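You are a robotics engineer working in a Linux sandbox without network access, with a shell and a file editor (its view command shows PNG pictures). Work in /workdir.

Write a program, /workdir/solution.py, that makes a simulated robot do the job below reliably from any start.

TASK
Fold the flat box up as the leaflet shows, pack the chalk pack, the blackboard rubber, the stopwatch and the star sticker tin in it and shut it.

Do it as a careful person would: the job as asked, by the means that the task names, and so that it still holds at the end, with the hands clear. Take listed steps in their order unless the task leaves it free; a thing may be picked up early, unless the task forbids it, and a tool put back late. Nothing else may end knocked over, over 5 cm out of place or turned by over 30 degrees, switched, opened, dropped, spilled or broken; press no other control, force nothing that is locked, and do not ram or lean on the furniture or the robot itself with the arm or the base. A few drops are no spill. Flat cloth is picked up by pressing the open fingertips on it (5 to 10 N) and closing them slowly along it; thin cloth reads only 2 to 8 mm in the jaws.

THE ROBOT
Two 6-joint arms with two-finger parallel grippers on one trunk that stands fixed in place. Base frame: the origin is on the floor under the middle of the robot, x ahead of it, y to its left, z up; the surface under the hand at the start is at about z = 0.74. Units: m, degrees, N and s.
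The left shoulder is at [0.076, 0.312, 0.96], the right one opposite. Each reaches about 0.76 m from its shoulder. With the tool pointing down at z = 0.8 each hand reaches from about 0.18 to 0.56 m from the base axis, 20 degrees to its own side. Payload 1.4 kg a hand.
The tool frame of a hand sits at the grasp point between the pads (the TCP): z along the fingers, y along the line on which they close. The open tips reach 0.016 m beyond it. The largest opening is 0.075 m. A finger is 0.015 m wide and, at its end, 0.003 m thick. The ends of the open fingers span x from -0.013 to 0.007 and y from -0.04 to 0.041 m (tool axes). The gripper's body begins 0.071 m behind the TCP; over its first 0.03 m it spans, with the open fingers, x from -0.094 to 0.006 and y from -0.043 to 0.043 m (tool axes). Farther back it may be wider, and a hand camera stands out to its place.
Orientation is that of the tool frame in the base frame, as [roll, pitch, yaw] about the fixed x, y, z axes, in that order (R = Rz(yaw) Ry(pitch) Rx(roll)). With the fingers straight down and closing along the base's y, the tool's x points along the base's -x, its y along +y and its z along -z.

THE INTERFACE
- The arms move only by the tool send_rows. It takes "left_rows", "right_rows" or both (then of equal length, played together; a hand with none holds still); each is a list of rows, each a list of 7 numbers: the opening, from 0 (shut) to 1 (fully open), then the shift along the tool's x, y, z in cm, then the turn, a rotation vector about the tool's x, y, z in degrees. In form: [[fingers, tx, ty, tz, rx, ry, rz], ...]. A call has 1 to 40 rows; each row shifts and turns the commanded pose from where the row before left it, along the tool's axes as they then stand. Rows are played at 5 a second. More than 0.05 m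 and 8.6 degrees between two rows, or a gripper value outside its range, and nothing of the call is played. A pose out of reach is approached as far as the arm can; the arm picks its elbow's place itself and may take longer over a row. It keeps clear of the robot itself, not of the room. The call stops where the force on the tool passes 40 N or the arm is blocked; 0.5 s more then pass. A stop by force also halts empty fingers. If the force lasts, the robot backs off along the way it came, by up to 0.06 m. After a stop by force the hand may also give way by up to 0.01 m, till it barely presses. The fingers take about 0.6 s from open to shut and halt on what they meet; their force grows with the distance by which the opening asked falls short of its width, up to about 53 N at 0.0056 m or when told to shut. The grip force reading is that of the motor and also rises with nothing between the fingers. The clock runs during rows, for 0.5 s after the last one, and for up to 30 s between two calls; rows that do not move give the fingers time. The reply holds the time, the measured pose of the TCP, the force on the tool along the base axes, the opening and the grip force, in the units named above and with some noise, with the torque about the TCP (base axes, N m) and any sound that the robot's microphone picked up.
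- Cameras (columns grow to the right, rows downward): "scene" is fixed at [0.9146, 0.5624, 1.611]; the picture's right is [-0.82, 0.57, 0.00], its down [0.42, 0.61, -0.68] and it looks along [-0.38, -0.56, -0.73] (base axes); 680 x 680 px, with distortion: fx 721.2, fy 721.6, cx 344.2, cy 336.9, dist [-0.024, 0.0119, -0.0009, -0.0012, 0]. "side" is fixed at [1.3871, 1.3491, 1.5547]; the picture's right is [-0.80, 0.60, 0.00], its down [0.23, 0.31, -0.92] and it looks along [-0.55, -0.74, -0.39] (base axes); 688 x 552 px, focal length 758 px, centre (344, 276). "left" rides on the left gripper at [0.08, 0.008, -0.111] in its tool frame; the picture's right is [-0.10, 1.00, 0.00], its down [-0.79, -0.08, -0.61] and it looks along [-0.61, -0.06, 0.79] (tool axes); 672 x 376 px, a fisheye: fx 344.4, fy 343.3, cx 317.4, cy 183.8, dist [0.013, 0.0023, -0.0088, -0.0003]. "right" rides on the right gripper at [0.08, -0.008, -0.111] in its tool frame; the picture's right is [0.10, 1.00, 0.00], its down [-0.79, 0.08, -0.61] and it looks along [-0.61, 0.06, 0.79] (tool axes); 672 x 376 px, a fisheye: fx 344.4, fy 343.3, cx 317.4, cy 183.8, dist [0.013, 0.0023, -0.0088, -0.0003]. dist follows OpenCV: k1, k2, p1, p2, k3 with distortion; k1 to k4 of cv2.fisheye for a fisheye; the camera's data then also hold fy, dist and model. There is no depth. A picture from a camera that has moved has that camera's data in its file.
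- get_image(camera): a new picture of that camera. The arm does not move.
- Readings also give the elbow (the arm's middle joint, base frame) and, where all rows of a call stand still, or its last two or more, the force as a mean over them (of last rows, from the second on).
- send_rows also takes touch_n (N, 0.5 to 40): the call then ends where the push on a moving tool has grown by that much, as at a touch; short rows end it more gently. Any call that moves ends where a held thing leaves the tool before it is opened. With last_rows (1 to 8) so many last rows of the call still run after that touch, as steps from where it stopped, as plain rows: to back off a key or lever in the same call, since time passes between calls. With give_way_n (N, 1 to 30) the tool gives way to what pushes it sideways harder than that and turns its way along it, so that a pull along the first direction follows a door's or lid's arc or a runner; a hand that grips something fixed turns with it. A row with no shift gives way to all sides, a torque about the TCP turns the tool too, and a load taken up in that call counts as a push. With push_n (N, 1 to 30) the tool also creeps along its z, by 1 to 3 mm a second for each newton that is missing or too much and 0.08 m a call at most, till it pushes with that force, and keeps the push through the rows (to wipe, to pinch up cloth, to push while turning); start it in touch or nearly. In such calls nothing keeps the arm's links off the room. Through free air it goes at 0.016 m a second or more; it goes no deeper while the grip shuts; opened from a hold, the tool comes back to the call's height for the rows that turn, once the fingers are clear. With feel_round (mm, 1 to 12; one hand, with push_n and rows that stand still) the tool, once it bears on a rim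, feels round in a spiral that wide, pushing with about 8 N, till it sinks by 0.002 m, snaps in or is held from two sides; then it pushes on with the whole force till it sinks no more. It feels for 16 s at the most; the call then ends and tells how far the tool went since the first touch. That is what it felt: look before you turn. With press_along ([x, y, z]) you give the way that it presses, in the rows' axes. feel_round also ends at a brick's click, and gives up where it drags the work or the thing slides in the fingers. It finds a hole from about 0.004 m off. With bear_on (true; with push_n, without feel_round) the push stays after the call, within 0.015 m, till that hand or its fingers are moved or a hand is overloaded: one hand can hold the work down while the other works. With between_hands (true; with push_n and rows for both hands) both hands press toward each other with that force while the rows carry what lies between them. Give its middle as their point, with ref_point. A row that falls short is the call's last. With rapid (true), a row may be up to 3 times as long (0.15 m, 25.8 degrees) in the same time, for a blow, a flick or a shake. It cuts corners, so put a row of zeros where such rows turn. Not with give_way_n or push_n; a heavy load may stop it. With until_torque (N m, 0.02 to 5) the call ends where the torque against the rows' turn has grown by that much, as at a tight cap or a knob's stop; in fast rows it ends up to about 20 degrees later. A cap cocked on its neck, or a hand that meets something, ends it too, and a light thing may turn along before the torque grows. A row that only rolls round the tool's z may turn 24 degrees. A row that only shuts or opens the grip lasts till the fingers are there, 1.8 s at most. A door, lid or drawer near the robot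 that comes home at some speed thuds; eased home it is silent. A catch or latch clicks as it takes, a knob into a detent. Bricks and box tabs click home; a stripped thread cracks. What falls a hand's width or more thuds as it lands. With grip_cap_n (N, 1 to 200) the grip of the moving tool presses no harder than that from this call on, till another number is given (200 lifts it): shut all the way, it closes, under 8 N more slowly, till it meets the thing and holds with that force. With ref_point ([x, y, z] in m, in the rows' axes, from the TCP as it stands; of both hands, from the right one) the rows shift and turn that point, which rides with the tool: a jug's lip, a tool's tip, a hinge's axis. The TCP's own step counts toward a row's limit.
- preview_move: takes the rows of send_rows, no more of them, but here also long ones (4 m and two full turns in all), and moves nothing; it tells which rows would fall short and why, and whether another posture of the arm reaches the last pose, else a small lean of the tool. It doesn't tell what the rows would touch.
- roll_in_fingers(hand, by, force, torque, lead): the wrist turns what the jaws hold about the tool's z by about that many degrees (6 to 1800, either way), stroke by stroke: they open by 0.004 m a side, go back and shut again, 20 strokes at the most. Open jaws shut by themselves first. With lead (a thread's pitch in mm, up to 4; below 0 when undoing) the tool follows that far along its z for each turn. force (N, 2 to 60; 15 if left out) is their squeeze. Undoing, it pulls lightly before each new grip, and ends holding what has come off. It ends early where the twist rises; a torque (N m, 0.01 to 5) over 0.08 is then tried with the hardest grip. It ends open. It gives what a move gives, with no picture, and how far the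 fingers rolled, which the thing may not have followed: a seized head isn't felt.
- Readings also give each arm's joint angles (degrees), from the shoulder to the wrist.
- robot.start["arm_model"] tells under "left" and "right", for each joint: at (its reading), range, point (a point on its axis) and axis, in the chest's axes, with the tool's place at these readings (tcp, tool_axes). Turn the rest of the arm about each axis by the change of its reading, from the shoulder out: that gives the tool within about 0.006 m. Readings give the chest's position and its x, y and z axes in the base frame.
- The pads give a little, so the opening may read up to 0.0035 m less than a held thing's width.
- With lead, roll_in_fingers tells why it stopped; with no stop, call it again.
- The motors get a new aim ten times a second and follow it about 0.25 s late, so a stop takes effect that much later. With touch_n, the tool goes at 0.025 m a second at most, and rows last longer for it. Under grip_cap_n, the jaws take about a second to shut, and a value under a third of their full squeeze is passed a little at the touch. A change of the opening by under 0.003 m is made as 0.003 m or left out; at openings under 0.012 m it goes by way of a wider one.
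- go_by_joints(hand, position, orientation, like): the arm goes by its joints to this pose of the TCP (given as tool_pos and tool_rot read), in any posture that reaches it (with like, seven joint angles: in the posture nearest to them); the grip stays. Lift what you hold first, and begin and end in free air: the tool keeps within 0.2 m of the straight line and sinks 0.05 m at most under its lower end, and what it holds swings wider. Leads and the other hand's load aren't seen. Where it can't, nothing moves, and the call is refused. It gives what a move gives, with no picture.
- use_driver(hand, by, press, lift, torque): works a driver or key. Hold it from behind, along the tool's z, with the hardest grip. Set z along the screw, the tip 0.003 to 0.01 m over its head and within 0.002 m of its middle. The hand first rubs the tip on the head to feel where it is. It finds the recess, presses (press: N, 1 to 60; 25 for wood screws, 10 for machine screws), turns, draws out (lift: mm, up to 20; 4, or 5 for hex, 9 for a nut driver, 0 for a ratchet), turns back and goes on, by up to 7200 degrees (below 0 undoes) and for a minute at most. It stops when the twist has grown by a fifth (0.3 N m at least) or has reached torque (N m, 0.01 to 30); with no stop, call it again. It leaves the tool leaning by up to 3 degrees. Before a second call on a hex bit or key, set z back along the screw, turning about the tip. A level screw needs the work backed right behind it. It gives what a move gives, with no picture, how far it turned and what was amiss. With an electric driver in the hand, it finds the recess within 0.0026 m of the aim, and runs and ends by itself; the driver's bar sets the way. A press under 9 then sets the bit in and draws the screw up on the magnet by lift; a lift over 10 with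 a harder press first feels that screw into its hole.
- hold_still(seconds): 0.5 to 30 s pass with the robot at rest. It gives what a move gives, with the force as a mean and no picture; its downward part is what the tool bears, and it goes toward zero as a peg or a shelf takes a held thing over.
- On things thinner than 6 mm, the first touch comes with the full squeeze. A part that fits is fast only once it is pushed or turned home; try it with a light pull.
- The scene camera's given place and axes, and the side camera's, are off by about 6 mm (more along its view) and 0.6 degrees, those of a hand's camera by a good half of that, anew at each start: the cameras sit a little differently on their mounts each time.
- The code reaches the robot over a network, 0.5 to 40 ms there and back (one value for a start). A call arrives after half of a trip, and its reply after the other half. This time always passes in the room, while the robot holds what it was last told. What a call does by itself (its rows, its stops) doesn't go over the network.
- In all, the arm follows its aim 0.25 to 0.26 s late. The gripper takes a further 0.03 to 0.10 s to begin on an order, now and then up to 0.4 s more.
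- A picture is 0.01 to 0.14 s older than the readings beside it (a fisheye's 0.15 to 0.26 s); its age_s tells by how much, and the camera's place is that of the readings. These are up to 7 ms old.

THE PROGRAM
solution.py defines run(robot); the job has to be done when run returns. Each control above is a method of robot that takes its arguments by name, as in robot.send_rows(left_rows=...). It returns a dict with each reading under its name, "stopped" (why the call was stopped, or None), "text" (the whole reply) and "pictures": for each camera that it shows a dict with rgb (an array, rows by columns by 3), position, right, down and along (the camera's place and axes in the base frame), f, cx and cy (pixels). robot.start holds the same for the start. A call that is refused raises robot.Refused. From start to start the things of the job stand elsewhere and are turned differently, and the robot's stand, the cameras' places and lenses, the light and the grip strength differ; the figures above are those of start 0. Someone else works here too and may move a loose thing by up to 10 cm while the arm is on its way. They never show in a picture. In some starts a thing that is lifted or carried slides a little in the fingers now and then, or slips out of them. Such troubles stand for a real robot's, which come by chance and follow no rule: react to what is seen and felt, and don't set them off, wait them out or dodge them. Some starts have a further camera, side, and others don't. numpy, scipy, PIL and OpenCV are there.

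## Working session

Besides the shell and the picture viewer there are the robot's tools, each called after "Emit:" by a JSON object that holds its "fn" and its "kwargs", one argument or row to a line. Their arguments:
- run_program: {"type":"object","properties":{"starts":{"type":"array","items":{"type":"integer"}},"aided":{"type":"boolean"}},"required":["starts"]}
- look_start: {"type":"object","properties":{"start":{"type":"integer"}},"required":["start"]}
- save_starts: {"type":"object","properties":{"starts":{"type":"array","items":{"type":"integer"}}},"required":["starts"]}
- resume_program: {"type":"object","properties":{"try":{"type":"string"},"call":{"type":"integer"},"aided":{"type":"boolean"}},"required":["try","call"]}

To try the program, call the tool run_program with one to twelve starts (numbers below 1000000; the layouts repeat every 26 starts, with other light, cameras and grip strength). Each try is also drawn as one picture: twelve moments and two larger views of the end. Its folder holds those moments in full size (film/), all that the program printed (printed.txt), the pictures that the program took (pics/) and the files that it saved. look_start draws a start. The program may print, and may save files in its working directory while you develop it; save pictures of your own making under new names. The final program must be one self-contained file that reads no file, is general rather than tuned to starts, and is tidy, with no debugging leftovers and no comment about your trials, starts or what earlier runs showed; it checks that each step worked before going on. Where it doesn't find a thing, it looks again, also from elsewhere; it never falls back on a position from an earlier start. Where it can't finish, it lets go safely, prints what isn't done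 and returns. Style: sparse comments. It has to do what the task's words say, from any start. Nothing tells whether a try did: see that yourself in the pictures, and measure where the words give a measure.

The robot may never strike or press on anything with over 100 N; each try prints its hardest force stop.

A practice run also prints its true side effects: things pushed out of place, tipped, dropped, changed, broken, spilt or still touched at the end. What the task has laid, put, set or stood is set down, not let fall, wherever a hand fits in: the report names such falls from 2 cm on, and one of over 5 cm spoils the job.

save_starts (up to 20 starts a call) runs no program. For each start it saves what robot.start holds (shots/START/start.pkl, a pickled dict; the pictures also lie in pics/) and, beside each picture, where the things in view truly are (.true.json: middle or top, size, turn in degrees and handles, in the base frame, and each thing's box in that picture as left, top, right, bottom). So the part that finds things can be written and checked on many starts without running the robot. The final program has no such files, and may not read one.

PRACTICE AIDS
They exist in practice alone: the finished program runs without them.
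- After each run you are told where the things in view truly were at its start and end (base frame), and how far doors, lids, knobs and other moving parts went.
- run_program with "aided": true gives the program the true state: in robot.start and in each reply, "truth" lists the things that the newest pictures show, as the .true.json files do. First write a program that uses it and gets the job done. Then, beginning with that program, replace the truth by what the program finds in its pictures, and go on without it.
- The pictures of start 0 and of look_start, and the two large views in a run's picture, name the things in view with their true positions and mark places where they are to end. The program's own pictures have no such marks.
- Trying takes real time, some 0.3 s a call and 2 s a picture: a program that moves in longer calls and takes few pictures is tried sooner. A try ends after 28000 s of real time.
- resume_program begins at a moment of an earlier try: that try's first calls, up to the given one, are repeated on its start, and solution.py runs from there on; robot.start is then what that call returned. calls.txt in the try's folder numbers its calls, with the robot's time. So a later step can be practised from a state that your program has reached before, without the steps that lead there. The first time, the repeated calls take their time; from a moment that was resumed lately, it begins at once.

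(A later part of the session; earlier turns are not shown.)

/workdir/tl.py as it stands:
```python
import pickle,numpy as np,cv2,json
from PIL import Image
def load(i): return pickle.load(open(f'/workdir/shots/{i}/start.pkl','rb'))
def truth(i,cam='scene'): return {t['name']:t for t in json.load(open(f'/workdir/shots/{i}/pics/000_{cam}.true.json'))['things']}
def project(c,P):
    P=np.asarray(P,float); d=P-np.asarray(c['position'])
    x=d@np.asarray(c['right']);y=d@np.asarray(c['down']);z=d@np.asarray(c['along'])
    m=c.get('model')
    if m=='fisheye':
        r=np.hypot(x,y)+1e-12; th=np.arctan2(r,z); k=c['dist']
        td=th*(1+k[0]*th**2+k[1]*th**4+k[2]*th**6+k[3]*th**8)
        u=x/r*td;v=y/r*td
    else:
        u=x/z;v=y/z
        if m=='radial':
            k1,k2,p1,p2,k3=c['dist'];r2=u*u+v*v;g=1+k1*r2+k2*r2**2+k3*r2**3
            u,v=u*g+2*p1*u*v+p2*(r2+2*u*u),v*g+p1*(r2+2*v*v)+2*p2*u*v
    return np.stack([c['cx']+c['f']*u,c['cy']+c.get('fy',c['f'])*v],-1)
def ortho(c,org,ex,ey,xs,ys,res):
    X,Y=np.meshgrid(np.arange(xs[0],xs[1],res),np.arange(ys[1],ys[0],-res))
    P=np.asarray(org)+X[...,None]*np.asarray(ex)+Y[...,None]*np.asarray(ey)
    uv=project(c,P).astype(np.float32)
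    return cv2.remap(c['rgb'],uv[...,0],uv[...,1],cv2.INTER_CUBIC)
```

```bash
cd /workdir && cat dev2.py x1.py x2.py mock2.py
```

```text
import pickle,os,sys,time,traceback
SHORT={'left side':'Ls','right side':'Rs','left front ear':'LF','right front ear':'RF','left back ear':'LB','right back ear':'RB','front':'F','inner':'I','back':'B','lid':'lid','tuck':'tk','left wing':'Lw','right wing':'Rw'}
LONG={'front':'front wall','top':'wall top','inner':'inner wall','back':'back wall','tuck':'lid flap','left wing':'left lid wing','right wing':'right lid wing'}
I=lambda v:'('+','.join('%d'%round(x) for x in v)+')'
class Proxy:
    def __init__(s,robot): s.robot,s.start,s.Refused,s.n,s.truth,s.fresh,s.t=robot,robot.start,robot.Refused,0,{},set(),0;s.take(robot.start)
    def take(s,r):
        s.t=r.get('time_s',s.t)
        if r.get('truth'): s.fresh={x['name'] for x in r['truth']};s.truth.update({x['name']:x for x in r['truth']})
    def __getattr__(s,k):
        def f(**kw):
            s.n+=1;r=getattr(s.robot,k)(**kw);s.take(r)
            for c,p in r.get('pictures',{}).items(): p['n']=s.n
            if k in('send_rows','hold_still') and JOB[0] and JOB[0].table and kw.get('seconds',9)>2: say('  .',arms=[a for a in JOB[0].arms if a.name+'_rows' in kw or a.busy],reply=r)
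            return r
        return f
JOB=[None];VERBOSE=False;LOG=[];STATES={};SEEN=set()
def true_box(P):
    t=P.truth;fb=t['flat box'];yaw=fb['yaw']
    if {'flat box back wall','flat box front wall'}<=P.fresh:
        d=np.array(t['flat box back wall']['pivot'])-t['flat box front wall']['pivot'];yaw=np.degrees(np.arctan2(d[1],d[0]))-90
    a={k:t['flat box '+LONG.get(k,k)]['now'] for k in NAMES if 'flat box '+LONG.get(k,k) in t};a['inner']=a['top']=(a.get('inner',0)+a.get('top',0))/2
    return Box([*fb['centre'][:2],.74],yaw).folded(a)
def say(tag,arms=(),reply=None,show=None):
    job=JOB[0];P=job.bot.robot;b=job.box;out=f'{tag} #{P.n} t{P.t:.0f}'
    if 'flat box' in P.truth:
        T=true_box(P);out+=f" d{I(b.local(T.origin)[:2])}{wrap(T.yaw-b.yaw):+.0f}"+(f" tilt{P.truth['flat box']['tilt']}" if P.truth['flat box']['tilt']>1 else '')
        for k in SHORT:
            fresh='flat box '+LONG.get(k,k) in P.fresh
            if reply is not None:
                if fresh and abs(T.angles[k]-b.angles[k])>3: out+=f' {SHORT[k]}={T.angles[k]:.0f}'
            elif k in(show or()) or fresh and abs(T.angles[k]-b.angles[k])>3.5: out+=f" {SHORT[k]}={b.angles[k]:.0f}/{T.angles[k]:.0f}{'' if fresh else '?'}"
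    else: out+=' '+I([*b.origin[:2]*1000,b.yaw])+''.join(f' {SHORT[k]}={b.angles[k]:.0f}' for k in show or())
    if reply is not None:
        old=job.bot.reply;job.bot.reply=reply
        for h in arms: out+=f" |{h.name[0]} {I(b.local(h.tip(h.aim.at)))} F{I(b.R.T@h.read('ft_force'))} w{1000*h.width:.0f}"
        job.bot.reply=old
        out+=''.join(' '+l[:60] for l in reply['text'].split('\n') if 'click' in l or 'thud' in l or 'stopped' in l)
    if reply is None or VERBOSE: print(out)
    else: MOVES.append(out)
MOVES=[];_print=print
def print(*a,**k):
    _print(*a,**k);MOVES.append(' '.join(map(str,a)))
def snapshot(job):
    d={k:v for k,v in vars(job).items() if k not in('bot','arms','left','right','lenses','scene','table')}
    d['tray']=job.tray and(job.tray.foot,job.tray.yaw)
    return pickle.dumps(plain(dict(job=d,arms=[{k:v for k,v in vars(a).items() if k!='bot'} for a in job.arms],n=job.bot.robot.n)))
def plain(x):
    if isinstance(x,Box): return ('Box',x.origin,x.yaw,x.angles)
    if isinstance(x,Aim): return ('Aim',vars(x))
    if isinstance(x,Thing): return ('Thing',[k for k,v in THINGS().items() if v.colour is x.colour][0],x.foot,x.yaw)
    if isinstance(x,dict): return {k:plain(v) for k,v in x.items()}
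    if isinstance(x,list): return [plain(v) for v in x]
    return x
THINGS=lambda:{'tray':TRAY,**globals().get('ITEMS',{})}
def rich(x):
    if isinstance(x,tuple) and x and isinstance(x[0],str):
        return Box(*x[1:]) if x[0]=='Box' else Aim(**x[1]) if x[0]=='Aim' else THINGS()[x[1]].at(*x[2:]) if x[0]=='Thing' else x
    if isinstance(x,dict): return {k:rich(v) for k,v in x.items()}
    if isinstance(x,list): return [rich(v) for v in x]
    return x
def instrument(cls):
    look,survey,achieve,trk=cls.look,cls.survey,cls.achieve,track
    def track2(views,box,doubts):
        r=trk(views,box,doubts);track2.last=f'v{len(views)} s{r[1]:.2f}'
        P=JOB[0].bot.robot
        LOG.append(dict(n=P.n,views=[(v.lens,v.pose) for v in views],prior=plain(box),doubts=dict(doubts),truth='flat box' in P.truth and plain(true_box(P)),fresh=set(P.fresh)));return r
    globals()['track']=track2
    def look2(s,*a,**k):
        d=s.doubts;r=look(s,*a,**k);say('  look '+track2.last,show=d);STATES[s.bot.robot.n]=snapshot(s);return r
    def survey2(s):
        survey(s);say('survey '+I([*s.box.origin[:2]*1000,s.box.yaw]));STATES[s.bot.robot.n]=snapshot(s)
    def achieve2(s,what,*a,**k):
        if not a[1](s.box.angles): print(what,'at',I([*s.box.origin[:2]*1000,s.box.yaw]))
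        return achieve(s,what,*a,**k)
    cls.look,cls.survey,cls.achieve=look2,survey2,achieve2
    def note(s,*w):
        if isinstance(w[0],Short): w=(re.sub(r'row \d+.*?\(|; no clear.*|; another.*','',str(w[0])),'gap',float(Sweep(s.left,[s.left.aim]).gap_to(Sweep(s.right,[s.right.aim]))[0]),'room',[round(1000*Sweep(a,[a.aim]).room[0]) for a in s.arms],[I(np.degrees(a.q)) for a in s.arms])
        if w[0] in('left','right'): return MOVES.append('    '+' '.join(str(round(1000*x) if isinstance(x,(float,np.floating)) else x) for x in w))
        note0(s,*w)
    cls.note=note
    note0=lambda s,*w:print('   ',*[round(1000*x) if isinstance(x,(float,np.floating)) else str(x)[:200] for x in w])
def begin(robot,cls,run=None,call=None):
    instrument(cls);P=Proxy(robot)
    if run:
        import glob;d=pickle.load(open(glob.glob(f'/workdir/runs/{run}*/state.pkl')[0],'rb'));st=rich(pickle.loads(d['states'][call]));STATES.update({k:v for k,v in d['states'].items() if k<=call})
        P.n=call;first=robot.start if 'left_tool_pos' in robot.start else P.hold_still(seconds=.5)
        P.start=dict(first,pictures=d['pictures']);job=cls(P);vars(job).update(st['job']);job.tray=TRAY.at(*st['job']['tray']);job.scene.pose=d['scene']
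        job.table=Table.__new__(Table);vars(job.table).update(d['table'])
        for a,v in zip(job.arms,st['arms']): vars(a).update(v)
    else: job=cls(P)
    JOB[0]=job;return job
def finish(job,pics=True):
    open('moves.txt','w').write('\n'.join(MOVES))
    pickle.dump(dict(states=STATES,pictures=job.bot.robot.start['pictures'],scene=job.scene.pose,table=job.table and vars(job.table)),open('state.pkl','wb'))
    if pics:
        for e in LOG: e['views']=[({k:v for k,v in l.items() if k!='rgb'},cv2.imencode('.png',l['rgb'])[1],p) for l,p in e['views']]
        pickle.dump(LOG,open('log.pkl','wb'))
def err():
    e=sys.exc_info()[1]
    return repr(e) if isinstance(e,GiveUp) else '\n'.join(l for l in traceback.format_exc().split('\n') if '^^' not in l and '~~' not in l)[-500:]
def run(robot):
    job=begin(robot,Folder)
    try:
        job.survey()
        for a in job.arms: print(I(a.errors*np.r_[[573]*6,[1000]*3,[573]*9]))
        print('tray',I([*job.tray.foot[:2]*1000,job.tray.yaw]))
        globals()['VERBOSE']=True
        job.achieve('lifting the blank', job.lift_blank, lambda now: now['left side'] > 18 and now['right side'] > 25,{'left side': 16, 'right side': 22}, FOLDING_PLACE, 2)
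    except Exception: print(traceback.format_exc()[-700:])
    finally: finish(job)
def run(robot):
    job=begin(robot,Folder,'060',135)
    try:
        job.walls()
    except Exception: print(err())
    finally: finish(job)
"""kinematic dry run over layouts: mock2.py 'method names' starts..."""
import sys,os,time,pickle,traceback
from tl import load,truth
from multiprocessing import Pool
src=''.join(open(f'/workdir/{f}.py').read() for f in('core','plan','sight','job','fold','lid','pack') if os.path.exists(f'/workdir/{f}.py'));exec(src)
I=lambda v:'('+','.join('%d'%round(x) for x in v)+')'
def rpy(a): return Rotation.from_euler('xyz',a,degrees=True).as_matrix()
class Mock:
    class Refused(Exception): pass
    def __init__(s,n):
        s.start=load(n);s.st={h:[np.array(s.start[h+'_tool_pos']),rpy(s.start[h+'_tool_rot']),1] for h in('left','right')};s.t=0;s.n=0
    def reply(s):
        r=dict(s.start);s.n+=1
        for h,(p,R,g) in s.st.items():
            r[h+'_tool_pos']=p.tolist();r[h+'_tool_rot']=Rotation.from_matrix(R).as_euler('xyz',degrees=True).tolist();r[h+'_grip_width']=g*.075
        return r
    def play(s,kw,real):
        for h in s.st:
            p,R,g=s.st[h]
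            for i,row in enumerate(kw.get(h+'_rows',[])):
                row=np.array(row);assert np.linalg.norm(row[1:4])<=5 and np.linalg.norm(row[4:])<=8.6,row
                p=p+R@row[1:4]/100;R=R@spin(np.radians(row[4:]));g=row[0]
                q,m=inverse(1 if h=='left' else -1,p,R)
                if not real and (m<-19 or np.minimum(q-LOW,HIGH-q).min()<-.035): return f'{h} hand would fall short: row {i+1} {np.degrees(q).round()}'
            if real: s.st[h]=[p,R,g]
        return ''
    def send_rows(s,**kw): s.play(kw,True);return s.reply()
    def hold_still(s,seconds): return s.reply()
    def preview_move(s,**kw): s.n+=1;return dict(text=s.play(kw,False),stopped=None)
def layout(n):
    f=f'/workdir/v/lay{n}.pkl'
    if not os.path.exists(f):
        v=View(load(n)['pictures']['scene']);fb=truth(n)['flat box'];box=Box([*fb['centre'][:2],.74],fb['yaw']);b=search(v,box,.05,range(-4,5))[1]
        Q=turn(Z,box.yaw-b.yaw);v.pose=box.origin+Q@(v.pose[0]-b.origin),Q@v.pose[1];resect(v,box,SCENE_DOUBT,(8,5,3));vs=[v]
        P=load(n)['pictures'];vs+=[View(P['side'])] if n in(4,6,8,11,13,22,25) else []
        tr=TRAY.at((.5,.1,.74),0).found(vs,.55)[0];tb=Table(vs,box,tr)
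        pickle.dump((box.origin,box.yaw,tr.foot,tr.yaw,vars(tb)),open(f,'wb'))
    o,y,tf,ty,tv=pickle.load(open(f,'rb'));tb=Table.__new__(Table);vars(tb).update(tv);return Box(o,y),TRAY.at(tf,ty),tb
def make(n):
    Base=globals().get('Packer') or globals().get('Lidder') or Folder
    class J(Base):
        out=''
        def look(s,doubts=(),**k): pass
        def approach(s,goals): s.go(goals)
        def note(s,*w):
            if len(w)==1: s.out+=f' !{str(w[0])[:50]}'
            else: s.last=max(getattr(s,'last',-9),min(w[1],w[2]))
        def achieve(s,what,*a,**k):
            s.out+=' |'+''.join(x[0] for x in what.split()[-3:] if x not in('the','in','up'));s.last=-9;o=s.box
            try: Base.achieve(s,what,*a,**k)
            finally: s.out+=(f' {1000*s.last:.0f}' if s.last>-9 else '')+(I([*s.box.origin[:2]*1000,s.box.yaw]) if np.linalg.norm(o.origin-s.box.origin)>.001 else '')
    j=J(Mock(n));j.box,j.tray,j.table=layout(n);j.go({a:parking(a)[1] for a in j.arms});return j
def one(n):
    t0=time.time();j=make(n)
    try: exec(sys.argv[1],globals(),dict(j=j,n=n))
    except (GiveUp,Again) as e: j.out+=f' GIVEUP {e}'
    except Exception: j.out+=traceback.format_exc()[-400:]
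    return f'{n}:{j.out} [{j.bot.robot.n}c {time.time()-t0:.0f}s]'
if __name__=='__main__':
    with Pool(2) as p:
        for r in p.imap(one,[int(a) for a in sys.argv[2:]] or range(26)): print(r,flush=True)
```

```bash
cd /workdir && sed -n 160,345p steps.py
```

```text
    th0=b.box.angles[k]
    P.move(*[at(t,0,np.interp(t,[th0,135],[0,7])) for t in np.linspace(th0,135,8)]);b.st('135',P)
    for f in(10,13,F):
        P.move(at(top,0,f));b.wait(1);b.st(str(f),P)
    b.wait(10);b.st('held',P);b.wait(20);b.st('held',P)
    P.move(*[at(t) for t in np.linspace(top,90,7)],at(90,12),at(90,12).but(.05*Z));H.move(*unhold(H));b.locate();b.st('off')
def snd(b): return [l for l in b.reply['text'].split('\n') if 'click' in l or 'sound' in l or 'heard' in l]
def moved(aim,old,new):
    Q=new.R@old.R.T;return aim.but(p=new.origin+Q@(aim.p-old.origin),R=Q@aim.R)
def raise_back(b,top=65):
    L,R=b.left,b.right;box=b.box;g=L.aim.but(force=0*Z)
    up=about(g,box.point((0,-86.5,0)),box.R@X,8).but(.03*Z);best=[]
    angles=[(a,0) for a in(10,25,40,55,70,85)]+[(90,a) for a in np.linspace(10,top,5)]
    for cam in(0,90,180,270):
      for y,tw,ln in[(y,tw,ln) for y in(200,240) for tw in(0,25) for ln in(35,45)]:
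        R0=attitude(cam+tw,ln,tw)
        def at(a,l,F=0,R0=R0,y=y):
            f=box.folded({'back':a,'lid':l});t=a+l
            return Aim(f.point((np.interp(t,[10,80],[120,105]),y,np.interp(t,[10,80],[-12,-5])),'lid'),box.R@R0,0,F*f.frame('lid')[0]@Z)
        under=box.aim((120,y,7),R0);path=[under]+[at(a,l,np.interp(a+l,[20,80,110],[1.5,2,3])) for a,l in angles]
        S=Sweep(R,path);m=min(S.room.min(),S.gap_to(Sweep(L,[g,up])).min()-.01)
        m=min(m,min((box.folded({'back':a,'lid':l}).distance(S.balls[i+1,20:])-RADII[20:]).min() for i,(a,l) in enumerate(angles))+.005)
        best.append((m,path,at,(cam,y,tw,ln,I(1000*np.array([S.room.min(),S.gap_to(Sweep(L,[g,up])).min()])))))
    m,path,at,info=max(best,key=lambda x:x[0]);print(info,round(m*1000))
    out=path[0].but(box.R@X*.04);travel(b,{R:out.but(.07*Z)},[box]);R.move(out)
    L.move(up);b.st('lifted',L);R.move(path[0]);L.move(g,g.but(force=-12*Z));b.st('set',L,R)
    R.move(*path[1:7]);b.st('back',R);R.move(*path[7:]);b.wait(5);b.st('lid',L,R)
    R.move(at(90,top/2,1.5),at(70,top/2,1),at(50,top/2),at(40,top/2-5),at(40,top/2-5).but(box.R@X*.05+.04*Z));b.st('off',L,R)
def carry(b,arm,origin,yaw):
    g=arm.aim.but(force=0*Z);old=b.box
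    boxes=[Box(old.origin+(np.array(origin)-old.origin)*t,old.yaw+(yaw-old.yaw)*t,old.angles) for t in np.linspace(0,1,6)]
    arm.move(g,*[moved(g,old,x).but(.004*Z) for x in boxes],moved(g,old,boxes[-1]).but(force=-8*Z));b.locate();b.st('carried',arm)
def face_grip(k,p,e,t,flip):
    out=PANELS[k][1];z=-(out*np.sin(np.radians(t))+e*np.cos(np.radians(t)));y=flip*Z
    return np.array([*p,MID]),np.column_stack([np.cross(y,z),y,z])
BODY=[5,6,7,8,9]+list(range(15,35))
def lid_plan(b,P,k,T,cands,lids):
    best=[];a0=b.box.angles
    for c in cands:
      for dl in lids:
        pp,Rg=face_grip(k,*c)
        def state(a,dl=dl): return b.box.folded({k:a,'back':a0['back']+dl*.5*a/T,'lid':a0['lid']+dl*.5*a/T})
        def f(a,w=0,pp=pp,Rg=Rg,state=state): return state(a).aim(pp,Rg,w,name=k)
        A=np.linspace(0,T,6);pre=f(0,60);pre=pre.but(-.04*pre.R[:,2]);S=Sweep(P,[f(a) for a in A]+[pre])
        m=min(S.room.min(),min((state(a).distance(S.balls[i,BODY],skip=(k,))-RADII[BODY]).min() for i,a in enumerate(A))+.004)
        best.append((min(m,.02)-abs(dl)*5e-5,f,pre,S,(c[0],c[2:],dl,round(m*1000))))
    return max(best,key=lambda x:x[0])
def fold_lid_flap(b,P,k,tops,wait=20):
    sx=-1 if 'left' in k else 1;H=b.left if P is b.right else b.right
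    c=[((x,316),X,t,f) for x in(-20,20) for t in(45,60,75,90,105) for f in(1,-1)] if k=='tuck' else[((sx*116,y),Y,t,f) for y in(235,255) for t in(40,50,60,70,90) for f in(1,-1)]
    for T in tops:
        m,f,pre,S,info=lid_plan(b,P,k,T,c,(-30,-45,-60) if k=='tuck' else(0,-25))
        if m>.003: break
    h,mh=pick_holder(b,H,S,[(x,y) for x in(-60,0,60) for y in(-50,-10,30)],[b.box]);print(k,T,info,I(b.box.local(h.p)),round(mh*1000))
    travel(b,{P:pre,H:h.but(.07*Z)},[b.box]);bear(b,H,h,12)
    P.move(f(0,60),step=.012);P.move(*[f(0,w) for w in(45,30,15,0,0,0)]);b.st('grip',P)
    P.move(*[f(a) for a in np.linspace(0,T,16)]);b.st('top',P,H);b.wait(wait);r=T*.57
    e=f(r,40);e.p=b.box.folded({k:r}).aim(*[b.box.local(f(0).p,k),np.eye(3)],name=k).p;e.R=b.box.folded({k:r}).frame(k)[0]@b.box.frame(k)[0].T@f(0).R
    P.move(*[f(a) for a in np.linspace(T,r,5)],e.but(width=0),*[e.but(width=w) for w in(.01,.025,.04,.04)],e.but(-.04*e.R[:,2]))
    H.move(*unhold(H));b.box=b.box.folded({k:r});b.locate();b.st('off')
def crease_back(b,top=80):
    L,R=b.left,b.right;box=b.box;c=[];piv=box.point((0,86.5,MID));ax=-box.R@X
    for T in(top,top-10,top-20):
      for cam in(-90,90):
        for lean in(25,33,40,47):
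            g=box.aim((101.5,66 if cam<0 else 70,22),attitude(cam,lean,-90));path=[about(g,piv,ax,a) for a in np.linspace(0,T,15)];pre=g.but(-.045*g.R[:,2],width=.035)
            S=Sweep(R,[pre]+path[::2]);m=min(S.room.min(),Sweep(R,[g]).gap_from(box,BEHIND_FINGERS)[0]+.003)
            c.append((min(m,.01)-(top-T)*.0005,g,pre,path,T,(cam,lean,T,round(m*1000))))
    m,g,pre,path,T,info=max(c,key=lambda x:x[0]);print(info)
    travel(b,{R:pre},[box]);R.move(g.but(width=.035),step=.012);R.move(*[g.but(width=w) for w in(.025,.012,0,0,0)]);b.st('grip',R)
    F=lambda a:np.interp(a,[0,15],[4,11])*(box.R@[0,.25*np.interp(a,[30,60],[1,0]),-1])
    P=[p.but(force=F(a)) for p,a in zip(path,np.linspace(0,T,15))]
    for i in(0,5,10): R.move(*P[i:i+5]);b.st('tip',R)
    b.wait(10);R.move(*[p.but(force=-4*Z) for p in path[::-1]],g);b.st('back',R)
    return g
def take_front(b,H,x=-20,cam=180,lean=0):
    g=b.box.aim((x,-83,22),attitude(cam,lean,180),40);travel(b,{H:g.but(-.05*g.R[:,2])},[b.box]);H.move(g,*[g.but(width=w) for w in(.03,.02,.01,0,0,0)],g.but(width=0,force=-6*Z))
def let_go(b,H,w=.03):
    g=H.aim.but(force=0*Z);H.move(g,*[g.but(width=x) for x in(.012,.02,w,w)],g.but(-.06*g.R[:,2],width=w))
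def refold_ear(b,P,k,top=154):
    sc,_,f,f0,S,info=[x for x in ear_plans(b,k,top) if x[1] is P][0];print(k,info)
    travel(b,{P:f(f0,45).but(.04*Z)},[b.box]);P.move(f(f0,45),step=.012)
    P.move(*[f(f0,w) for w in(35,25,10,0,0,0)]);P.move(*[f(a).but(force=-8*Z) for a in np.linspace(f0,top,12)]);b.st('top',P);b.wait(25);b.st('top',P)
    P.move(*[f(a).but(force=-8*Z) for a in np.linspace(top,top*.58,9)]);let_go(b,P);b.box=b.box.folded({k:top*.58});b.locate();b.st('off')
def crease_lid(b,top):
    L,R=b.left,b.right;box=b.box;B=box.angles['back'];best=[];angles=np.linspace(0,90-B+top,12);state=lambda l:box.folded({'back':min(90,B+l),'lid':max(0,B+l-90)})
    for cam in(0,90,180,270):
      for y,tw,ln in[(y,tw,ln) for y in(210,240) for tw in(0,25,50) for ln in(25,35,45)]:
        R0=attitude(cam+tw,ln,tw)
        def at(l,gap=0,x=None,R0=R0,y=y):
            f=state(l);t=B+l
            return Aim(f.point((x or np.interp(t,[10,80],[120,105]),y,np.interp(t,[10,80],[-14,-5])-gap),'lid'),box.R@R0,0)
        path=[at(0,12,165),at(0,12)]+[at(l) for l in angles]
        S=Sweep(R,path);m=min(S.room.min(),S.gap_to(Sweep(L,[L.aim])).min()-.01)
        m=min(m,min((state(l).distance(S.balls[i+2,20:])-RADII[20:]).min() for i,l in enumerate(angles))+.005)
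        best.append((m,path,at,(cam,y,tw,ln)))
    m,path,at,info=max(best,key=lambda x:x[0]);print(info,round(m*1000))
    travel(b,{R:path[0].but(.03*Z)},[box]);R.move(*path);b.wait(10);b.st('lid',R)
    R.move(*[at(l) for l in np.linspace(angles[-1],85-B,5)],at(75-B,5),at(75-B,5,165));b.pic('scene');b.locate();b.st('off')
def pick_wall(b,H,S):
    c=[b.box.aim((x,-83,24),attitude(cam,l,0),40) for x in(-70,-35,0,35,70) for cam in(0,180) for l in(-35,-20,0,20,35)]
    c+=[b.box.aim((s*101.5,y,24),attitude(cam,l,90),40) for s in(-1,1) for y in(-50,0) for cam in(90,-90) for l in(-35,-20,0)]
    W=Sweep(H,c);m=np.min([W.room+.005,W.gap_to(S)-.008,Sweep(H,[a.but(-.05*a.R[:,2]) for a in c]).gap_to(S)-.008,W.gap_from(b.box,BEHIND_FINGERS)+.012],0)
    j=np.argmax(m);return c[j],m[j]
def fold_lid_flap(b,P,k,tops,wait=20):
    sx=-1 if 'left' in k else 1;H=b.left if P is b.right else b.right
    c=[((x,316),X,t,f) for x in(-20,20) for t in(45,60,75,90,105) for f in(1,-1)] if k=='tuck' else[((sx*116,y),Y,t,f) for y in(235,255) for t in(40,50,60,70,90) for f in(1,-1)]
    for T in tops:
        m,f,pre,S,info=lid_plan(b,P,k,T,c,(-30,-45,-60) if k=='tuck' else(0,-25,20))
        if m>.003: break
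    h,mh=pick_wall(b,H,S);print(k,T,info,I(b.box.local(h.p)),round(mh*1000))
    travel(b,{P:pre,H:h.but(-.05*h.R[:,2])},[b.box]);H.move(h,*[h.but(width=w) for w in(.03,.02,.01,0,0,0)],h.but(width=0,force=-6*Z))
    P.move(f(0,60),step=.012);P.move(*[f(0,w) for w in(45,30,15,0,0,0)]);b.st('grip',P)
    P.move(*[f(a) for a in np.linspace(0,T,16)]);b.st('top',P,H);b.wait(wait);r=T*.57
    e=f(r,40);e.p=b.box.folded({k:r}).aim(*[b.box.local(f(0).p,k),np.eye(3)],name=k).p;e.R=b.box.folded({k:r}).frame(k)[0]@b.box.frame(k)[0].T@f(0).R
    P.move(*[f(a) for a in np.linspace(T,r,5)],e.but(width=0),*[e.but(width=w) for w in(.01,.025,.04,.04)],e.but(-.04*e.R[:,2]))
    let_go(b,H);b.box=b.box.folded({k:r});b.pic('scene');b.locate();b.st('off')
def lid_plan(b,P,k,T,cands,lids,other=None):
    best=[];a0=b.box.angles
    for c in cands:
      for dl in lids:
        pp,Rg=face_grip(k,*c)
        def state(a,dl=dl): return b.box.folded({k:a,'back':a0['back']+dl*.7*a/T,'lid':a0['lid']+dl*.3*a/T})
        def f(a,w=0,pp=pp,Rg=Rg,state=state): return state(a).aim(pp,Rg,w,name=k)
        A=np.linspace(0,T,6);pre=f(0,50);pre=pre.but(-.035*pre.R[:,2]);end=b.box.folded({k:T*.58}).aim(pp,Rg,0,name=k);S=Sweep(P,[f(a) for a in A]+[pre,end,end.but(-.035*end.R[:,2],width=.04)])
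        m=min(S.room.min(),min((state(a).distance(S.balls[i,BODY],skip=(k,))-RADII[BODY]).min() for i,a in enumerate(A))+.004)
        if other is not None and m>0: m=min(m,S.gap_to(other).min()-.012)
        best.append((min(m,.02)-abs(dl)*5e-5,f,pre,end,S,(c[0],c[2:],dl,round(m*1000))))
    return max(best,key=lambda x:x[0])
def fold_lid_flap(b,P,k,tops,wait=20,keep=False):
    sx=-1 if 'left' in k else 1;H=b.left if P is b.right else b.right
    c=[((x,318),X,t,f) for x in(-20,20) for t in(30,45,60,75,90,105) for f in(1,-1)] if k=='tuck' else[((sx*117,y),Y,t,f) for y in(225,250) for t in(40,55,70,90) for f in(1,-1)]
    for T in tops:
        m,f,pre,e,S,info=lid_plan(b,P,k,T,c,(-20,0,20) if k=='tuck' else(0,20,40),Sweep(H,[H.aim]) if keep else None)
        if m>.003: break
    print(k,T,info)
    if keep: travel(b,{P:pre},[b.box])
    else:
        h,mh=pick_wall(b,H,S);print(I(b.box.local(h.p)),round(mh*1000))
        travel(b,{P:pre,H:h.but(-.05*h.R[:,2])},[b.box]);H.move(h,*[h.but(width=w) for w in(.03,.02,.01,0,0,0)],h.but(width=0,force=-6*Z))
    P.move(f(0,50),step=.012);P.move(*[f(0,w) for w in(35,20,10,0,0,0)]);b.st('grip',P)
    P.move(*[f(a) for a in np.linspace(0,T,16)]);b.st('top',P,H);b.wait(wait);r=T*.58
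    P.move(*[f(a) for a in np.linspace(T,r,5)],e,*[e.but(width=w) for w in(.01,.025,.04,.04)],e.but(-.035*e.R[:,2],width=.04))
    b.box=b.box.folded({k:r});b.pic('scene');b.locate();b.st('off')
def lid_pusher(b,cam,x=20,leans=(20,0,-5)):
    box=b.box;B=box.angles['back'];l0=box.angles['lid']
    def state(t): return box.folded({'back':min(90,t-l0),'lid':max(l0,t-90)})
    def at(t,gap=0,F=0):
        f=state(t);lean=np.interp(t,[46,90,120],leans);R=box.R@attitude(cam,lean,-90);A=f.frame('lid')[0]
        d=R[:,2] if t<90+lean else -A[:,1]
        n=-A[:,2] if t>=90+lean else unit(np.cross(d,-box.R@X))
        if n@A[:,2]>0: n=-n
        return Aim(f.point((x,299,0),'lid')+np.interp(t,[110,170],[.022,.055])*d+n*(np.interp(t,[90,140],[5.5,1])+gap)*MM,R,0,-F*n)
    return at,B+l0
def close_lid(b,P,H):
    best=[]
    for cam in range(0,360,90):
        at,t0=lid_pusher(b,cam);S=Sweep(P,[at(t0,15).but(.04*Z)]+[at(t) for t in np.linspace(t0,180,8)])
        best.append((min(S.room.min(),Sweep(P,[at(118)]).gap_to(Sweep(H,[H.aim]))[0]-.01),cam,at))
    m,cam,at=max(best,key=lambda x:x[0]);print(cam,round(m*1000))
    travel(b,{P:at(t0,15).but(.04*Z)},[b.box]);P.move(at(t0,15),*[at(t,0,1.5) for t in np.linspace(t0,70,4)]);b.st('70',P);b.pic('scene')
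    for t in(80,90,100,110,118): P.move(at(t,0,1.5));b.st(str(t),P)
    g=H.aim.but(force=0*Z);H.move(g,*[g.but(width=x) for x in(.012,.02,.02)],g.but(.04*Z,width=.02),g.but(.08*Z+b.box.R@[-.1,-.02,0],width=0));b.st('free',P)
    return at

FRONT=('front','top','inner','left front ear','right front ear')
def pick_wall(b,H,S):
    c=[b.box.aim((x,-83,24),attitude(cam,l,0),40) for x in(-75,-50,-25,0,25,50,75) for cam in(0,180) for l in(-35,-20,0,20,35)]
    W=Sweep(H,c);m=np.min([W.room+.005,W.gap_to(S)-.008,Sweep(H,[a.but(-.05*a.R[:,2]) for a in c]).gap_to(S)-.008,W.gap_from(b.box,skip=FRONT)+.008],0)
    j=np.argmax(m);return c[j],m[j]
def pick_wall(b,H,S):
    c=[b.box.aim((x,-83,24),attitude(cam,l,0),40) for x in(-75,-50,-25,0,25,50,75) for cam in(0,180) for l in(-35,-20,0,20,35)]
    W=Sweep(H,c);own=W.gap_from(b.box,skip=FRONT);m=np.min([W.room+.005,W.gap_to(S)-.008,Sweep(H,[a.but(-.05*a.R[:,2]) for a in c]).gap_to(S)-.008,np.where(own<.006,-1,own)],0)
    j=np.argmax(m);return c[j],m[j]
def lid_state(box,t):
    l0=box.angles['lid'];return box.folded({'back':min(89,t-l0),'lid':max(l0,t-89)})
def tuck_driver(b,cam,x=25):
    box=b.box
    def at(t,gap=0,F=0,r=12,tuck=None,lean=None):
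        f=lid_state(box,t).folded({'tuck':tuck or box.angles['tuck']+F});lean=np.interp(t,[46,90,130,160],[15,5,5,25]) if lean is None else lean
        A=f.frame('lid')[0];tip=f.point((x,298.5+r,-1.5-gap),'tuck');rad=unit(box.point((x,86.5,np.interp(t,[70,100],[0,50])))-tip)
        return Aim(tip,box.R@attitude(cam,lean,-90),0,F*(rad+.3*A[:,2]))
    return at
def close_lid(b,P,H):
    best=[];t0=b.box.angles['back']+b.box.angles['lid']
    for cam in range(0,360,90):
```

```bash
cd /workdir && sed -n 385,530p steps.py; tail -60 runs/065_start14/moves.txt | cut -c1-170
```

```text
    b.move({a:[at[a](t0,w0[a],0,6),at[a](t0,w0[a],0),at[a](t0,80,4),at[a](t0,88,8),at[a](t0,90,10)] for a in at},step=.03);b.st('clamp',L,R)
    for T in([60,70,80],[90,100,110],[118,126],[134],[142],[150],[158]):
        b.move({a:[at[a](t,np.interp(t,[110,126],[90,96]),np.interp(t,[110,126,142,158],[10,12,12,9])) for t in T] for a in at},step=.04);b.st(str(T[-1]),L,R)
    b.pic('scene')
    b.move({a:[at[a](158,90,0),at[a](158,90,0,20),at[a](158,90,0,20).but(.06*Z)] for a in at});b.st('off');b.wait(5);b.pic('scene');b.st('later')
class Block:
    def __init__(s,centre,yaw,size): s.centre,s.yaw,s.size=np.array(centre,float),yaw,np.array(size,float);s.R=turn(Z,yaw)
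    def distance(s,p): return np.linalg.norm(np.maximum(np.abs((p-s.centre)@s.R)-s.size/2,0),axis=-1)
SLOTS={'star sticker tin':(56,36),'stopwatch':(54,-28),'blackboard rubber':(-37,37),'chalk pack':(-37,-30)}
def pack_item(b,name,things):
    L=b.left;it=things[name];box=b.box;round_=name in('star sticker tin',);w=it.size[1] if name!='stopwatch' else .05;c=[]
    e0=it.yaw+(90 if name=='stopwatch' else 0);others=[o for k,o in things.items() if k!=name]
    for de in(range(0,360,30) if round_ else(0,180) if name!='stopwatch' else(-30,0,30,150,180,210)):
      for lam in(-15,0,10,20,28):
        for sg in(0,-8,8,-14,14):
          for pc in(0,180):
            bottom=it.centre-Z*it.size[2]/2;h=.006+abs(sg)*.0003
            pick=Aim(bottom+h*Z,turn(heading(e0+de),sg)@attitude(e0+de,lam,e0+de),w+.016)
            put=box.aim((*SLOTS[name],3.5+1000*h),attitude(pc,lam,pc),1000*w+7)
            c.append((pick,put,abs(sg)*4e-4+abs(lam)*5e-5,(de,lam,sg,pc)))
    A=Sweep(L,[x[0] for x in c]);B=Sweep(L,[x[1] for x in c]);U=Sweep(L,[x[0].but(.07*Z) for x in c]);V=Sweep(L,[x[1].but(.07*Z) for x in c])
    m=np.min([A.room,B.room,U.room,V.room,B.gap_from(box)+.006]+[S.gap_from(o)+.006 for o in others for S in(A,B)],0)
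    j=np.argmax(np.minimum(m,.012)-[x[2] for x in c]);pick,put=c[j][:2]
    travel(b,{L:pick.but(.07*Z)},[box]);L.move(pick.but(.02*Z),pick,pick,step=.015)
    L.move(*[pick.but(width=0)]*8,grip_cap_n=12);0
    up=put.but(.062*Z,width=0);L.move(pick.but(.04*Z,width=0),pick.but(.07*Z-.025*X,width=0));travel(b,{L:up},[Grown(box,.03)]);L.move(put.but(.01*Z,width=0),put.but(width=0),put.but(width=0),step=.015)
    L.move(put,put,put,put.but(.07*Z),step=.015)
    things[name]=Block(box.point((*SLOTS[name],3+500*it.size[2])),box.yaw,(max(it.size[:2]),w,it.size[2]))
def precrease(b,top=133):
    L,R=b.left,b.right;best=[]
    for cam in(0,180):
        at,t0=lid_pusher(b,cam,50,(25,0,-5));S=Sweep(R,[at(t0,15).but(.04*Z)]+[at(t) for t in np.linspace(t0,top,6)])
        best.append((min(S.room.min(),S.gap_to(Sweep(L,[L.aim])).min()-.01),cam,at))
    m,cam,at=max(best,key=lambda x:x[0]);print(cam,round(m*1000))
    travel(b,{R:at(t0,15).but(.04*Z)},[b.box]);R.move(at(t0,15),*[at(t,0,2) for t in np.linspace(t0,top,12)]);b.pic('scene');b.st('top',R);b.wait(25)
    R.move(*[at(t,0,1) for t in np.linspace(top,80,8)],at(70),at(65,10),at(65,10).but(.05*Z));b.pic('scene');b.locate();b.st('off')

class Grown:
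    def __init__(s,t,r): s.t,s.r=t,r
    def distance(s,p): return s.t.distance(p)-s.r
def lid_state(box,t):
    B0,l0=box.angles['back'],box.angles['lid'];B=min(90,B0+(t-B0-l0)*.77);return box.folded({'back':B,'lid':t-B})
def clamp_aim(box,s,t,wing,F,cam,back,gap=0,along=100,out=20):
    k='right wing' if s>0 else 'left wing';f=lid_state(box,t).folded({k:wing});n=-f.frame(k)[0][:,2];A=f.frame('lid')[0]
    z=box.R@unit(np.array([-s*np.tan(np.radians(out)),np.tan(np.radians(back)),-1]))
    x=unit(np.cross(n,z));x*=np.sign(x@box.R@Y)*cam
    tip=f.point((s*(97.5+17),136.1+along,-2.5-gap),k)-box.R@Y*np.interp(t,[100,150],[0,.014])
    drive=-box.R@Y*np.interp(t,[60,100,125],[0,1,1])-Z*np.interp(t,[75,100,125,150],[0,2.5,2.5,3])
    return Aim(tip,np.column_stack([x,np.cross(z,x),z]),0,(-n*F+drive)*(F>0))
def clamp_lid(b,F=8):
    L,R=b.left,b.right;box=b.box;t0=box.angles['back']+box.angles['lid'];plan=clamp_plan(b,box);print([p[2] for p in plan.values()])
    at={a:p[1] for a,p in plan.items()};w0={L:box.angles['left wing'],R:box.angles['right wing']}
    travel(b,{a:at[a](t0,w0[a],0,25) for a in at},[box])
    b.move({a:[at[a](t0,w0[a],0,6),at[a](t0,w0[a],0),at[a](t0,80,3),at[a](t0,86,5)] for a in at},step=.03);b.st('clamp',L,R)
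    for T in([65,72,80],[90,100,110],[118,126],[134],[142],[150],[158]):
        b.move({a:[at[a](t,np.interp(t,[90,120],[86,93]),np.interp(t,[80,120,142,158],[5,F,F,F-2])) for t in T] for a in at},step=.04);b.st(str(T[-1]),L,R)
    b.pic('scene');return at
SHUT_AT=156
def clamp_aim(box,s,t,wing,F,cam,back,gap=0,along=110,out=20):
    k='right wing' if s>0 else 'left wing';f=lid_state(box,t).folded({k:wing});n=-f.frame(k)[0][:,2]
    z=box.R@unit(np.array([-s*np.tan(np.radians(out)),np.tan(np.radians(back)),-1]))
    tip=f.point((s*(97.5+17),136.1+along,-(2.5 if s<0 else .5)-gap),k)-box.R@Y*np.interp(t,[100,150],[0,.005])
    drive=-box.R@Y*np.interp(t,[60,100,125],[0,.7,.7])-Z*np.interp(t,[75,100,125,150],[0,2,2,2.5])
    if s<0:
        x=unit(np.cross(n,z));x*=np.sign(x@box.R@Y)*cam
        return Aim(tip,np.column_stack([x,np.cross(z,x),z]),0,(-n*F+drive)*(F>0))
    e=lid_state(box,SHUT_AT).folded({k:92});c=e.point((72,136.1+46,0),'lid')-e.point((114.5,136.1+along,0),k);w=np.linalg.norm(c);c=unit(c/w+Z*np.interp(t,[60,120],[.25,0]))
    z=unit(z-(z@c)*c);y=c*np.sign(np.cross(c,z)@(-box.R@X))
    return Aim(tip,np.column_stack([np.cross(y,z),y,z]),w,(-n*F+drive)*(F>0),at=[.006,-w/2*np.sign(y@c),.0135])
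def clamp_plan(b,box):
    t0=box.angles['back']+box.angles['lid'];plan={}
    for arm,s in((b.left,-1),(b.right,1)):
        best=[];w0=box.angles['right wing' if s>0 else 'left wing']
        for cam in(1,-1):
          for out in(20,30):
            for b0,b1 in[(b0,b1) for b0 in(0,15,30,42) for b1 in(0,10,20) if b1<=b0]:
                at=lambda t,wing,F,gap=0,cam=cam,b0=b0,b1=b1,s=s,out=out:clamp_aim(box,s,t,wing,F,cam,np.interp(t,[t0,140],[b0,b1]),gap,out=out)
                S=Sweep(arm,[at(t0,w0,0,25)]+[at(t,92,10) for t in np.linspace(t0,158,6)])
                best.append((min(S.room.min(),.02)-(b0+b1+out)*5e-5,at,(arm.name,cam,out,b0,b1,round(1000*S.room.min()))))
        plan[arm]=max(best,key=lambda x:x[0])
    return plan
def clamp_lid(b,F=8):
    L,R=b.left,b.right;box=b.box;t0=box.angles['back']+box.angles['lid'];plan=clamp_plan(b,box);print([p[2] for p in plan.values()])
    at={a:p[1] for a,p in plan.items()};w0={L:box.angles['left wing'],R:box.angles['right wing']}
    pre={a:at[a](t0,w0[a],0).but(box.R@X*-a.side*.035) for a in at}
    travel(b,pre,[box])
    b.move({a:[at[a](t0,w0[a],0,6),at[a](t0,w0[a],0),at[a](t0,80,3),at[a](t0,86,5)] for a in at},step=.03);b.st('clamp',L,R)
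    for T in([65,72,80,90,100,110],[118,126,134,142],[150,SHUT_AT]):
        b.move({a:[at[a](t,np.interp(t,[90,120],[86,93]),np.interp(t,[80,120,142,158],[5,F,F,F-2])) for t in T] for a in at},step=.04);b.st(str(T[-1]),L,R)
    e=lid_state(box,SHUT_AT).folded({'left wing':92,'right wing':92})
    d=np.mean([a.tip(a.aim.at)-e.point((-a.side*114.5,246.1,0),a.name+' wing') for a in at],0);print('drift',I(1000*box.R.T@d))
    alpha=180-SHUT_AT+np.degrees(d[2]/.11);d[2]=0
    b.box=Box(box.origin+d,box.yaw,e.angles).folded({'lid':90-alpha})
    rear=np.array([0,-R.aim.at[1],.0145]);hold=Aim(R.tip(rear),R.aim.R,R.aim.width,-6*Z,rear);print(I(b.box.local(hold.p,'lid')))
    R.move(hold.but(p=hold.p-.002*Z,force=R.aim.force*[1,1,0]-6*Z))
    hold=R.aim.but(force=-6*Z);away=L.aim.but(force=0*Z)
    b.move({R:[hold,hold.but(R=turn(Z,15)@hold.R)],L:[away,away.but(-.025*box.R@X)]});b.st('handed',R);b.pic('scene')
def tuck_in(b,x=-25):
    L,R=b.left,b.right;box=b.box;l0=box.angles['lid'];best=[]
    for cam in(0,180):
      for lean in(15,25,35):
        def at(l,tuck,F,gap=0,cam=cam,lean=lean):
            f=box.folded({'lid':l,'tuck':tuck});return Aim(f.point((x,298.5+25,-2-gap),'tuck'),box.R@attitude(cam,lean,-90),0,F*f.frame('tuck')[0][:,2])
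        S=Sweep(L,[at(l0,71,0,18),at(l0,100,5),at(80,100,5)]);best.append((min(S.room.min(),S.gap_to(Sweep(R,[R.aim])).min()-.01,.015)-lean*1e-4,at,(cam,lean,round(1000*S.room.min()))))
    m,at,info=max(best,key=lambda x:x[0]);print(info,round(m*1000))
    travel(b,{L:at(l0,71,0,18)},[box])
    L.move(at(l0,71,0),at(l0,85,3),at(l0,103,6));b.st('tuck',L,R);h=R.aim
    def down(l): return h.but(Z*-.046*np.radians(l-l0),force=-Z*np.interp(l,[l0,l0+5],[6,10]))
    for ls in([l0+3,72,75],[78,80]):
        b.move({L:[at(l,104,6).but(force=at(l,104,6).force-Z) for l in ls],R:[down(l) for l in ls]});b.st('down',L,R)
    b.pic('scene');a=L.aim.but(force=0*Z);L.move(a,a.but(-.015*box.R@Y+.01*Z));b.st('in',R)
    b.box=box.folded({'lid':80,'tuck':92});p=b.box.aim((x,280,-1),np.eye(3),name='lid');p.R=a.R;p.width=0
    L.move(a.but(-.015*box.R@Y+.05*Z),p.but(.02*Z),p)
    q=Aim(box.point((x,-57,52.5)),a.R,0,-8*Z);L.move(q,q.but(force=-15*Z),step=.008);b.st('home',L,R);print(snd(b))
    R.move(R.aim.but(force=0*Z),R.aim.but(.06*Z,force=0*Z));b.wait(10);b.st('held',L);L.move(*unhold(L));b.st('off');b.wait(20);b.st('later');b.pic('scene')
SHUT_AT=157
def clamp_lid(b,F=8):
    L,R=b.left,b.right;box=b.box;t0=box.angles['back']+box.angles['lid'];plan=clamp_plan(b,box)
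    at={a:p[1] for a,p in plan.items()};w0={L:box.angles['left wing'],R:box.angles['right wing']}
    pre={a:at[a](t0,w0[a],0).but(box.R@X*-a.side*.035) for a in at}
    travel(b,pre,[box])
    b.move({a:[at[a](t0,w0[a],0,6),at[a](t0,w0[a],0),at[a](t0,80,3),at[a](t0,86,5)]+[at[a](t,np.interp(t,[90,120],[86,93]),np.interp(t,[80,120,142,158],[5,F,F,F-2])) for t in(65,72,80,90,100,110,118,126,134,142,150,SHUT_AT)] for a in at},step=.04);b.st('clamped',L,R)
    e=lid_state(box,SHUT_AT).folded({'left wing':92,'right wing':92})
    d=np.mean([a.tip(a.aim.at)-e.point((-a.side*114.5,246.1,0),a.name+' wing') for a in at],0);print('drift',I(1000*box.R.T@d))
    b.locate();box=b.box
    rear=np.array([0,-R.aim.at[1],.0145]);hold=Aim(R.tip(rear),R.aim.R,R.aim.width,-5*Z,rear);print(I(b.box.local(hold.p,'lid')))
    R.move(hold.but(force=R.aim.force*[1,1,0]-5*Z))
    hold=R.aim.but(force=-5*Z);away=L.aim.but(force=0*Z)
    b.move({R:[hold,hold.but(R=turn(Z,15)@hold.R)],L:[away,away.but(-.025*box.R@X)]});b.st('handed',R)
def tuck_in(b,x=-20):
    L,R=b.left,b.right;box=b.box;l0=box.angles['lid'];best=[];fwd=-box.R@Y
    for cam in(0,180):
      for lean in(0,5,10,15):
        def at(y,z,F=0,cam=cam,lean=lean): return box.aim((x,y,z),attitude(cam,lean,-90),0,(0,F,0))
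        S=Sweep(L,[at(-103,70),at(-70,70,4),at(-75,56,4)]);best.append((min(S.room.min(),S.gap_to(Sweep(R,[R.aim])).min()-.01,.015)-abs(lean-15)*3e-4,at,(cam,lean,round(1000*S.room.min()))))
    m,at,info=max(best,key=lambda x:x[0]);print(info,round(m*1000))
    travel(b,{L:at(-103,70)},[box]);h=R.aim
    b.move({L:[at(-92,70),at(-82,70,2),at(-71,70,4)],R:[h,h.but(force=-5*Z+fwd),h.but(force=-6*Z+2.5*fwd)]});b.st('tuck',L,R)
    def down(l): return h.but(Z*-.042*np.radians(l-l0),force=2.5*fwd-Z*np.interp(l,[l0,l0+8],[6,13]))
    for l,y,z in((68,-72,67),(75,-73,61),(82,-75,56)):
        b.move({L:[at(y,z,4)],R:[down(l)]});b.st('down',L,R)
    b.pic('scene');a=L.aim.but(force=0*Z);b.move({L:[a,a.but(.012*fwd+.005*Z)],R:[R.aim.but(force=-12*Z)]});b.st('in',R)
    p=box.aim((x,-57,70),attitude(info[0]),0)
    L.move(a.but(.012*fwd+.04*Z),p.but(.025*Z),p)
    q=p.but(-.0175*Z,force=-8*Z);L.move(q,q.but(force=-15*Z),step=.008);b.st('home',L,R);print(snd(b))
    R.move(R.aim.but(force=0*Z),R.aim.but(.06*Z,force=0*Z));b.wait(10);b.st('held',L);L.move(*unhold(L));b.st('off');b.wait(20);b.st('later');b.pic('scene')
  . #281 t433 d(-2,4)-0 |r (68,238,2) F(-1,1,7) w0
  . #283 t434 d(-2,4)-0 |r (68,238,2) F(-5,4,10) w0
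  . #285 t435 d(-2,4)-0 |l (-131,-115,36) F(-1,-4,2) w68 |r (68,238,2) F(-4,3,10) w0
  . #287 t438 d(-3,5)-1 |l (-131,-116,35) F(-1,-2,2) w2 |r (68,239,2) F(-3,3,10) w0
  . #289 t444 d(-3,5)-1 Ls=91 LF=110 |l (-58,-67,31) F(-1,-5,1) w2 |r (68,238,2) F(-3,3,9) w0
  . #291 t450 d(-3,5)-1 Ls=90 LF=56 |l (-58,-69,86) F(-1,-1,-2) w30 |r (68,238,2) F(-3,2,9) w0
  . #293 t451 d(-3,5)-1 Ls=90 LF=56 |r (70,237,70) F(0,0,-2) w0
  look v3 s0.84 #298 t453 d(-2,3)-1 LF=54/56
    right 20 13 0
    right 20 14 3
    right 20 19 6
  . #300 t460 d(-2,3)-0 |l (-65,-173,77) F(1,5,-3) w0
  . #302 t463 d(-2,3)-0 |r (-63,-109,84) F(-6,1,0) w68
  . #306 t466 d(-2,3)-0 |l (-65,-168,5) F(-1,-2,12) w0
  . #308 t467 d(-2,3)-0 |l (-65,-169,5) F(0,3,3) w0
  . #310 t468 d(-2,3)-0 |l (-65,-169,5) F(1,3,5) w0 |r (-64,-111,31) F(-1,0,2) w68
  . #312 t471 d(-2,4)-1 |l (-66,-169,5) F(1,4,3) w0 |r (-63,-112,29) F(0,0,2) w2
  . #314 t477 d(-2,3)-1 LF=140 |l (-66,-169,5) F(1,2,4) w0 |r (-71,-50,28) F(-1,0,1) w2
  . #315 t503 d(-2,3)-1 LF=140 |l (-66,-169,5) F(1,3,4) w0 |r (-71,-50,28) F(-1,0,0) w2
  . #317 t511 d(-2,3)-0 |l (-66,-170,5) F(0,1,5) w0 |r (-69,-50,85) F(2,0,-3) w30
  . #319 t512 d(-2,3)-0 |l (-64,-167,76) F(-1,-1,-4) w0
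  look v3 s0.81 #324 t514 d(-2,5)-0 LF=83/83
folding in the right back ear at (378,-160,223)
    right 20 31 0
  . #326 t524 d(-2,5)-0 |r (112,110,88) F(-2,2,-1) w68
  . #328 t526 d(-2,5)-0 |l (-67,-166,79) F(-1,-5,1) w0
  . #332 t529 d(-2,5)-0 |l (-67,-168,3) F(-1,2,8) w0
  . #334 t530 d(-2,5)-0 |l (-69,-169,2) F(0,3,10) w0
  . #336 t532 d(-2,5)-0 |l (-69,-169,2) F(1,3,8) w0 |r (114,111,33) F(0,0,2) w68
  . #338 t534 d(-1,6)-0 Rs=91 F=-5 |l (-69,-168,2) F(0,3,10) w0 |r (113,111,32) F(-1,0,3) w2
  . #340 t543 d(-4,7)+1 Rs=92 RB=139 |l (-69,-168,2) F(1,2,10) w0 |r (80,65,35) F(-3,4,-1) w2
  . #342 t544 d(-4,7)+1 Rs=92 RB=152 |l (-69,-168,2) F(0,3,8) w0 |r (84,62,36) F(-4,5,1) w2
  . #343 t569 d(-4,7)+0 Rs=92 RB=152 |l (-69,-168,2) F(1,2,9) w0 |r (85,61,36) F(-2,4,0) w2
  . #345 t577 d(-3,6)+0 |l (-69,-168,2) F(0,2,9) w0 |r (85,56,87) F(-1,3,-3) w30
  . #347 t579 d(-3,6)+0 |l (-69,-169,74) F(0,1,-3) w0
  look v3 s0.81 #352 t581 d(-1,5)-0 RB=90/91
folding in the left back ear at (380,-159,224)
    right -29 37 6
    no room for both hands
  . #354 t586 d(-1,5)-0 |l (-69,-170,122) F(1,-1,-3) w13
  . #356 t588 d(-1,5)-0 |r (84,53,132) F(1,0,-2) w42
  look v3 s0.83 #361 t590 d(0,5)-0
    right -28 37 6
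    no room for both hands
  . #363 t593 d(0,5)-0 |l (-70,-169,168) F(1,-1,-2) w25
  . #365 t596 d(0,5)-0 |r (84,53,177) F(1,0,-3) w54
  look v3 s0.83 #370 t598 d(0,5)-0
    right -28 32 6
    no room for both hands
  look v3 s0.82 #375 t601 d(0,5)-0
    right -28 28 6
    no room for both hands
  look v3 s0.81 #380 t604 d(0,5)-0
    right -28 29 6
    no room for both hands
  look v3 s0.81 #385 t607 d(0,5)-0
    right -28 32 6
    no room for both hands
  look v3 s0.82 #390 t610 d(0,5)-0
GiveUp('folding in the left back ear')
```

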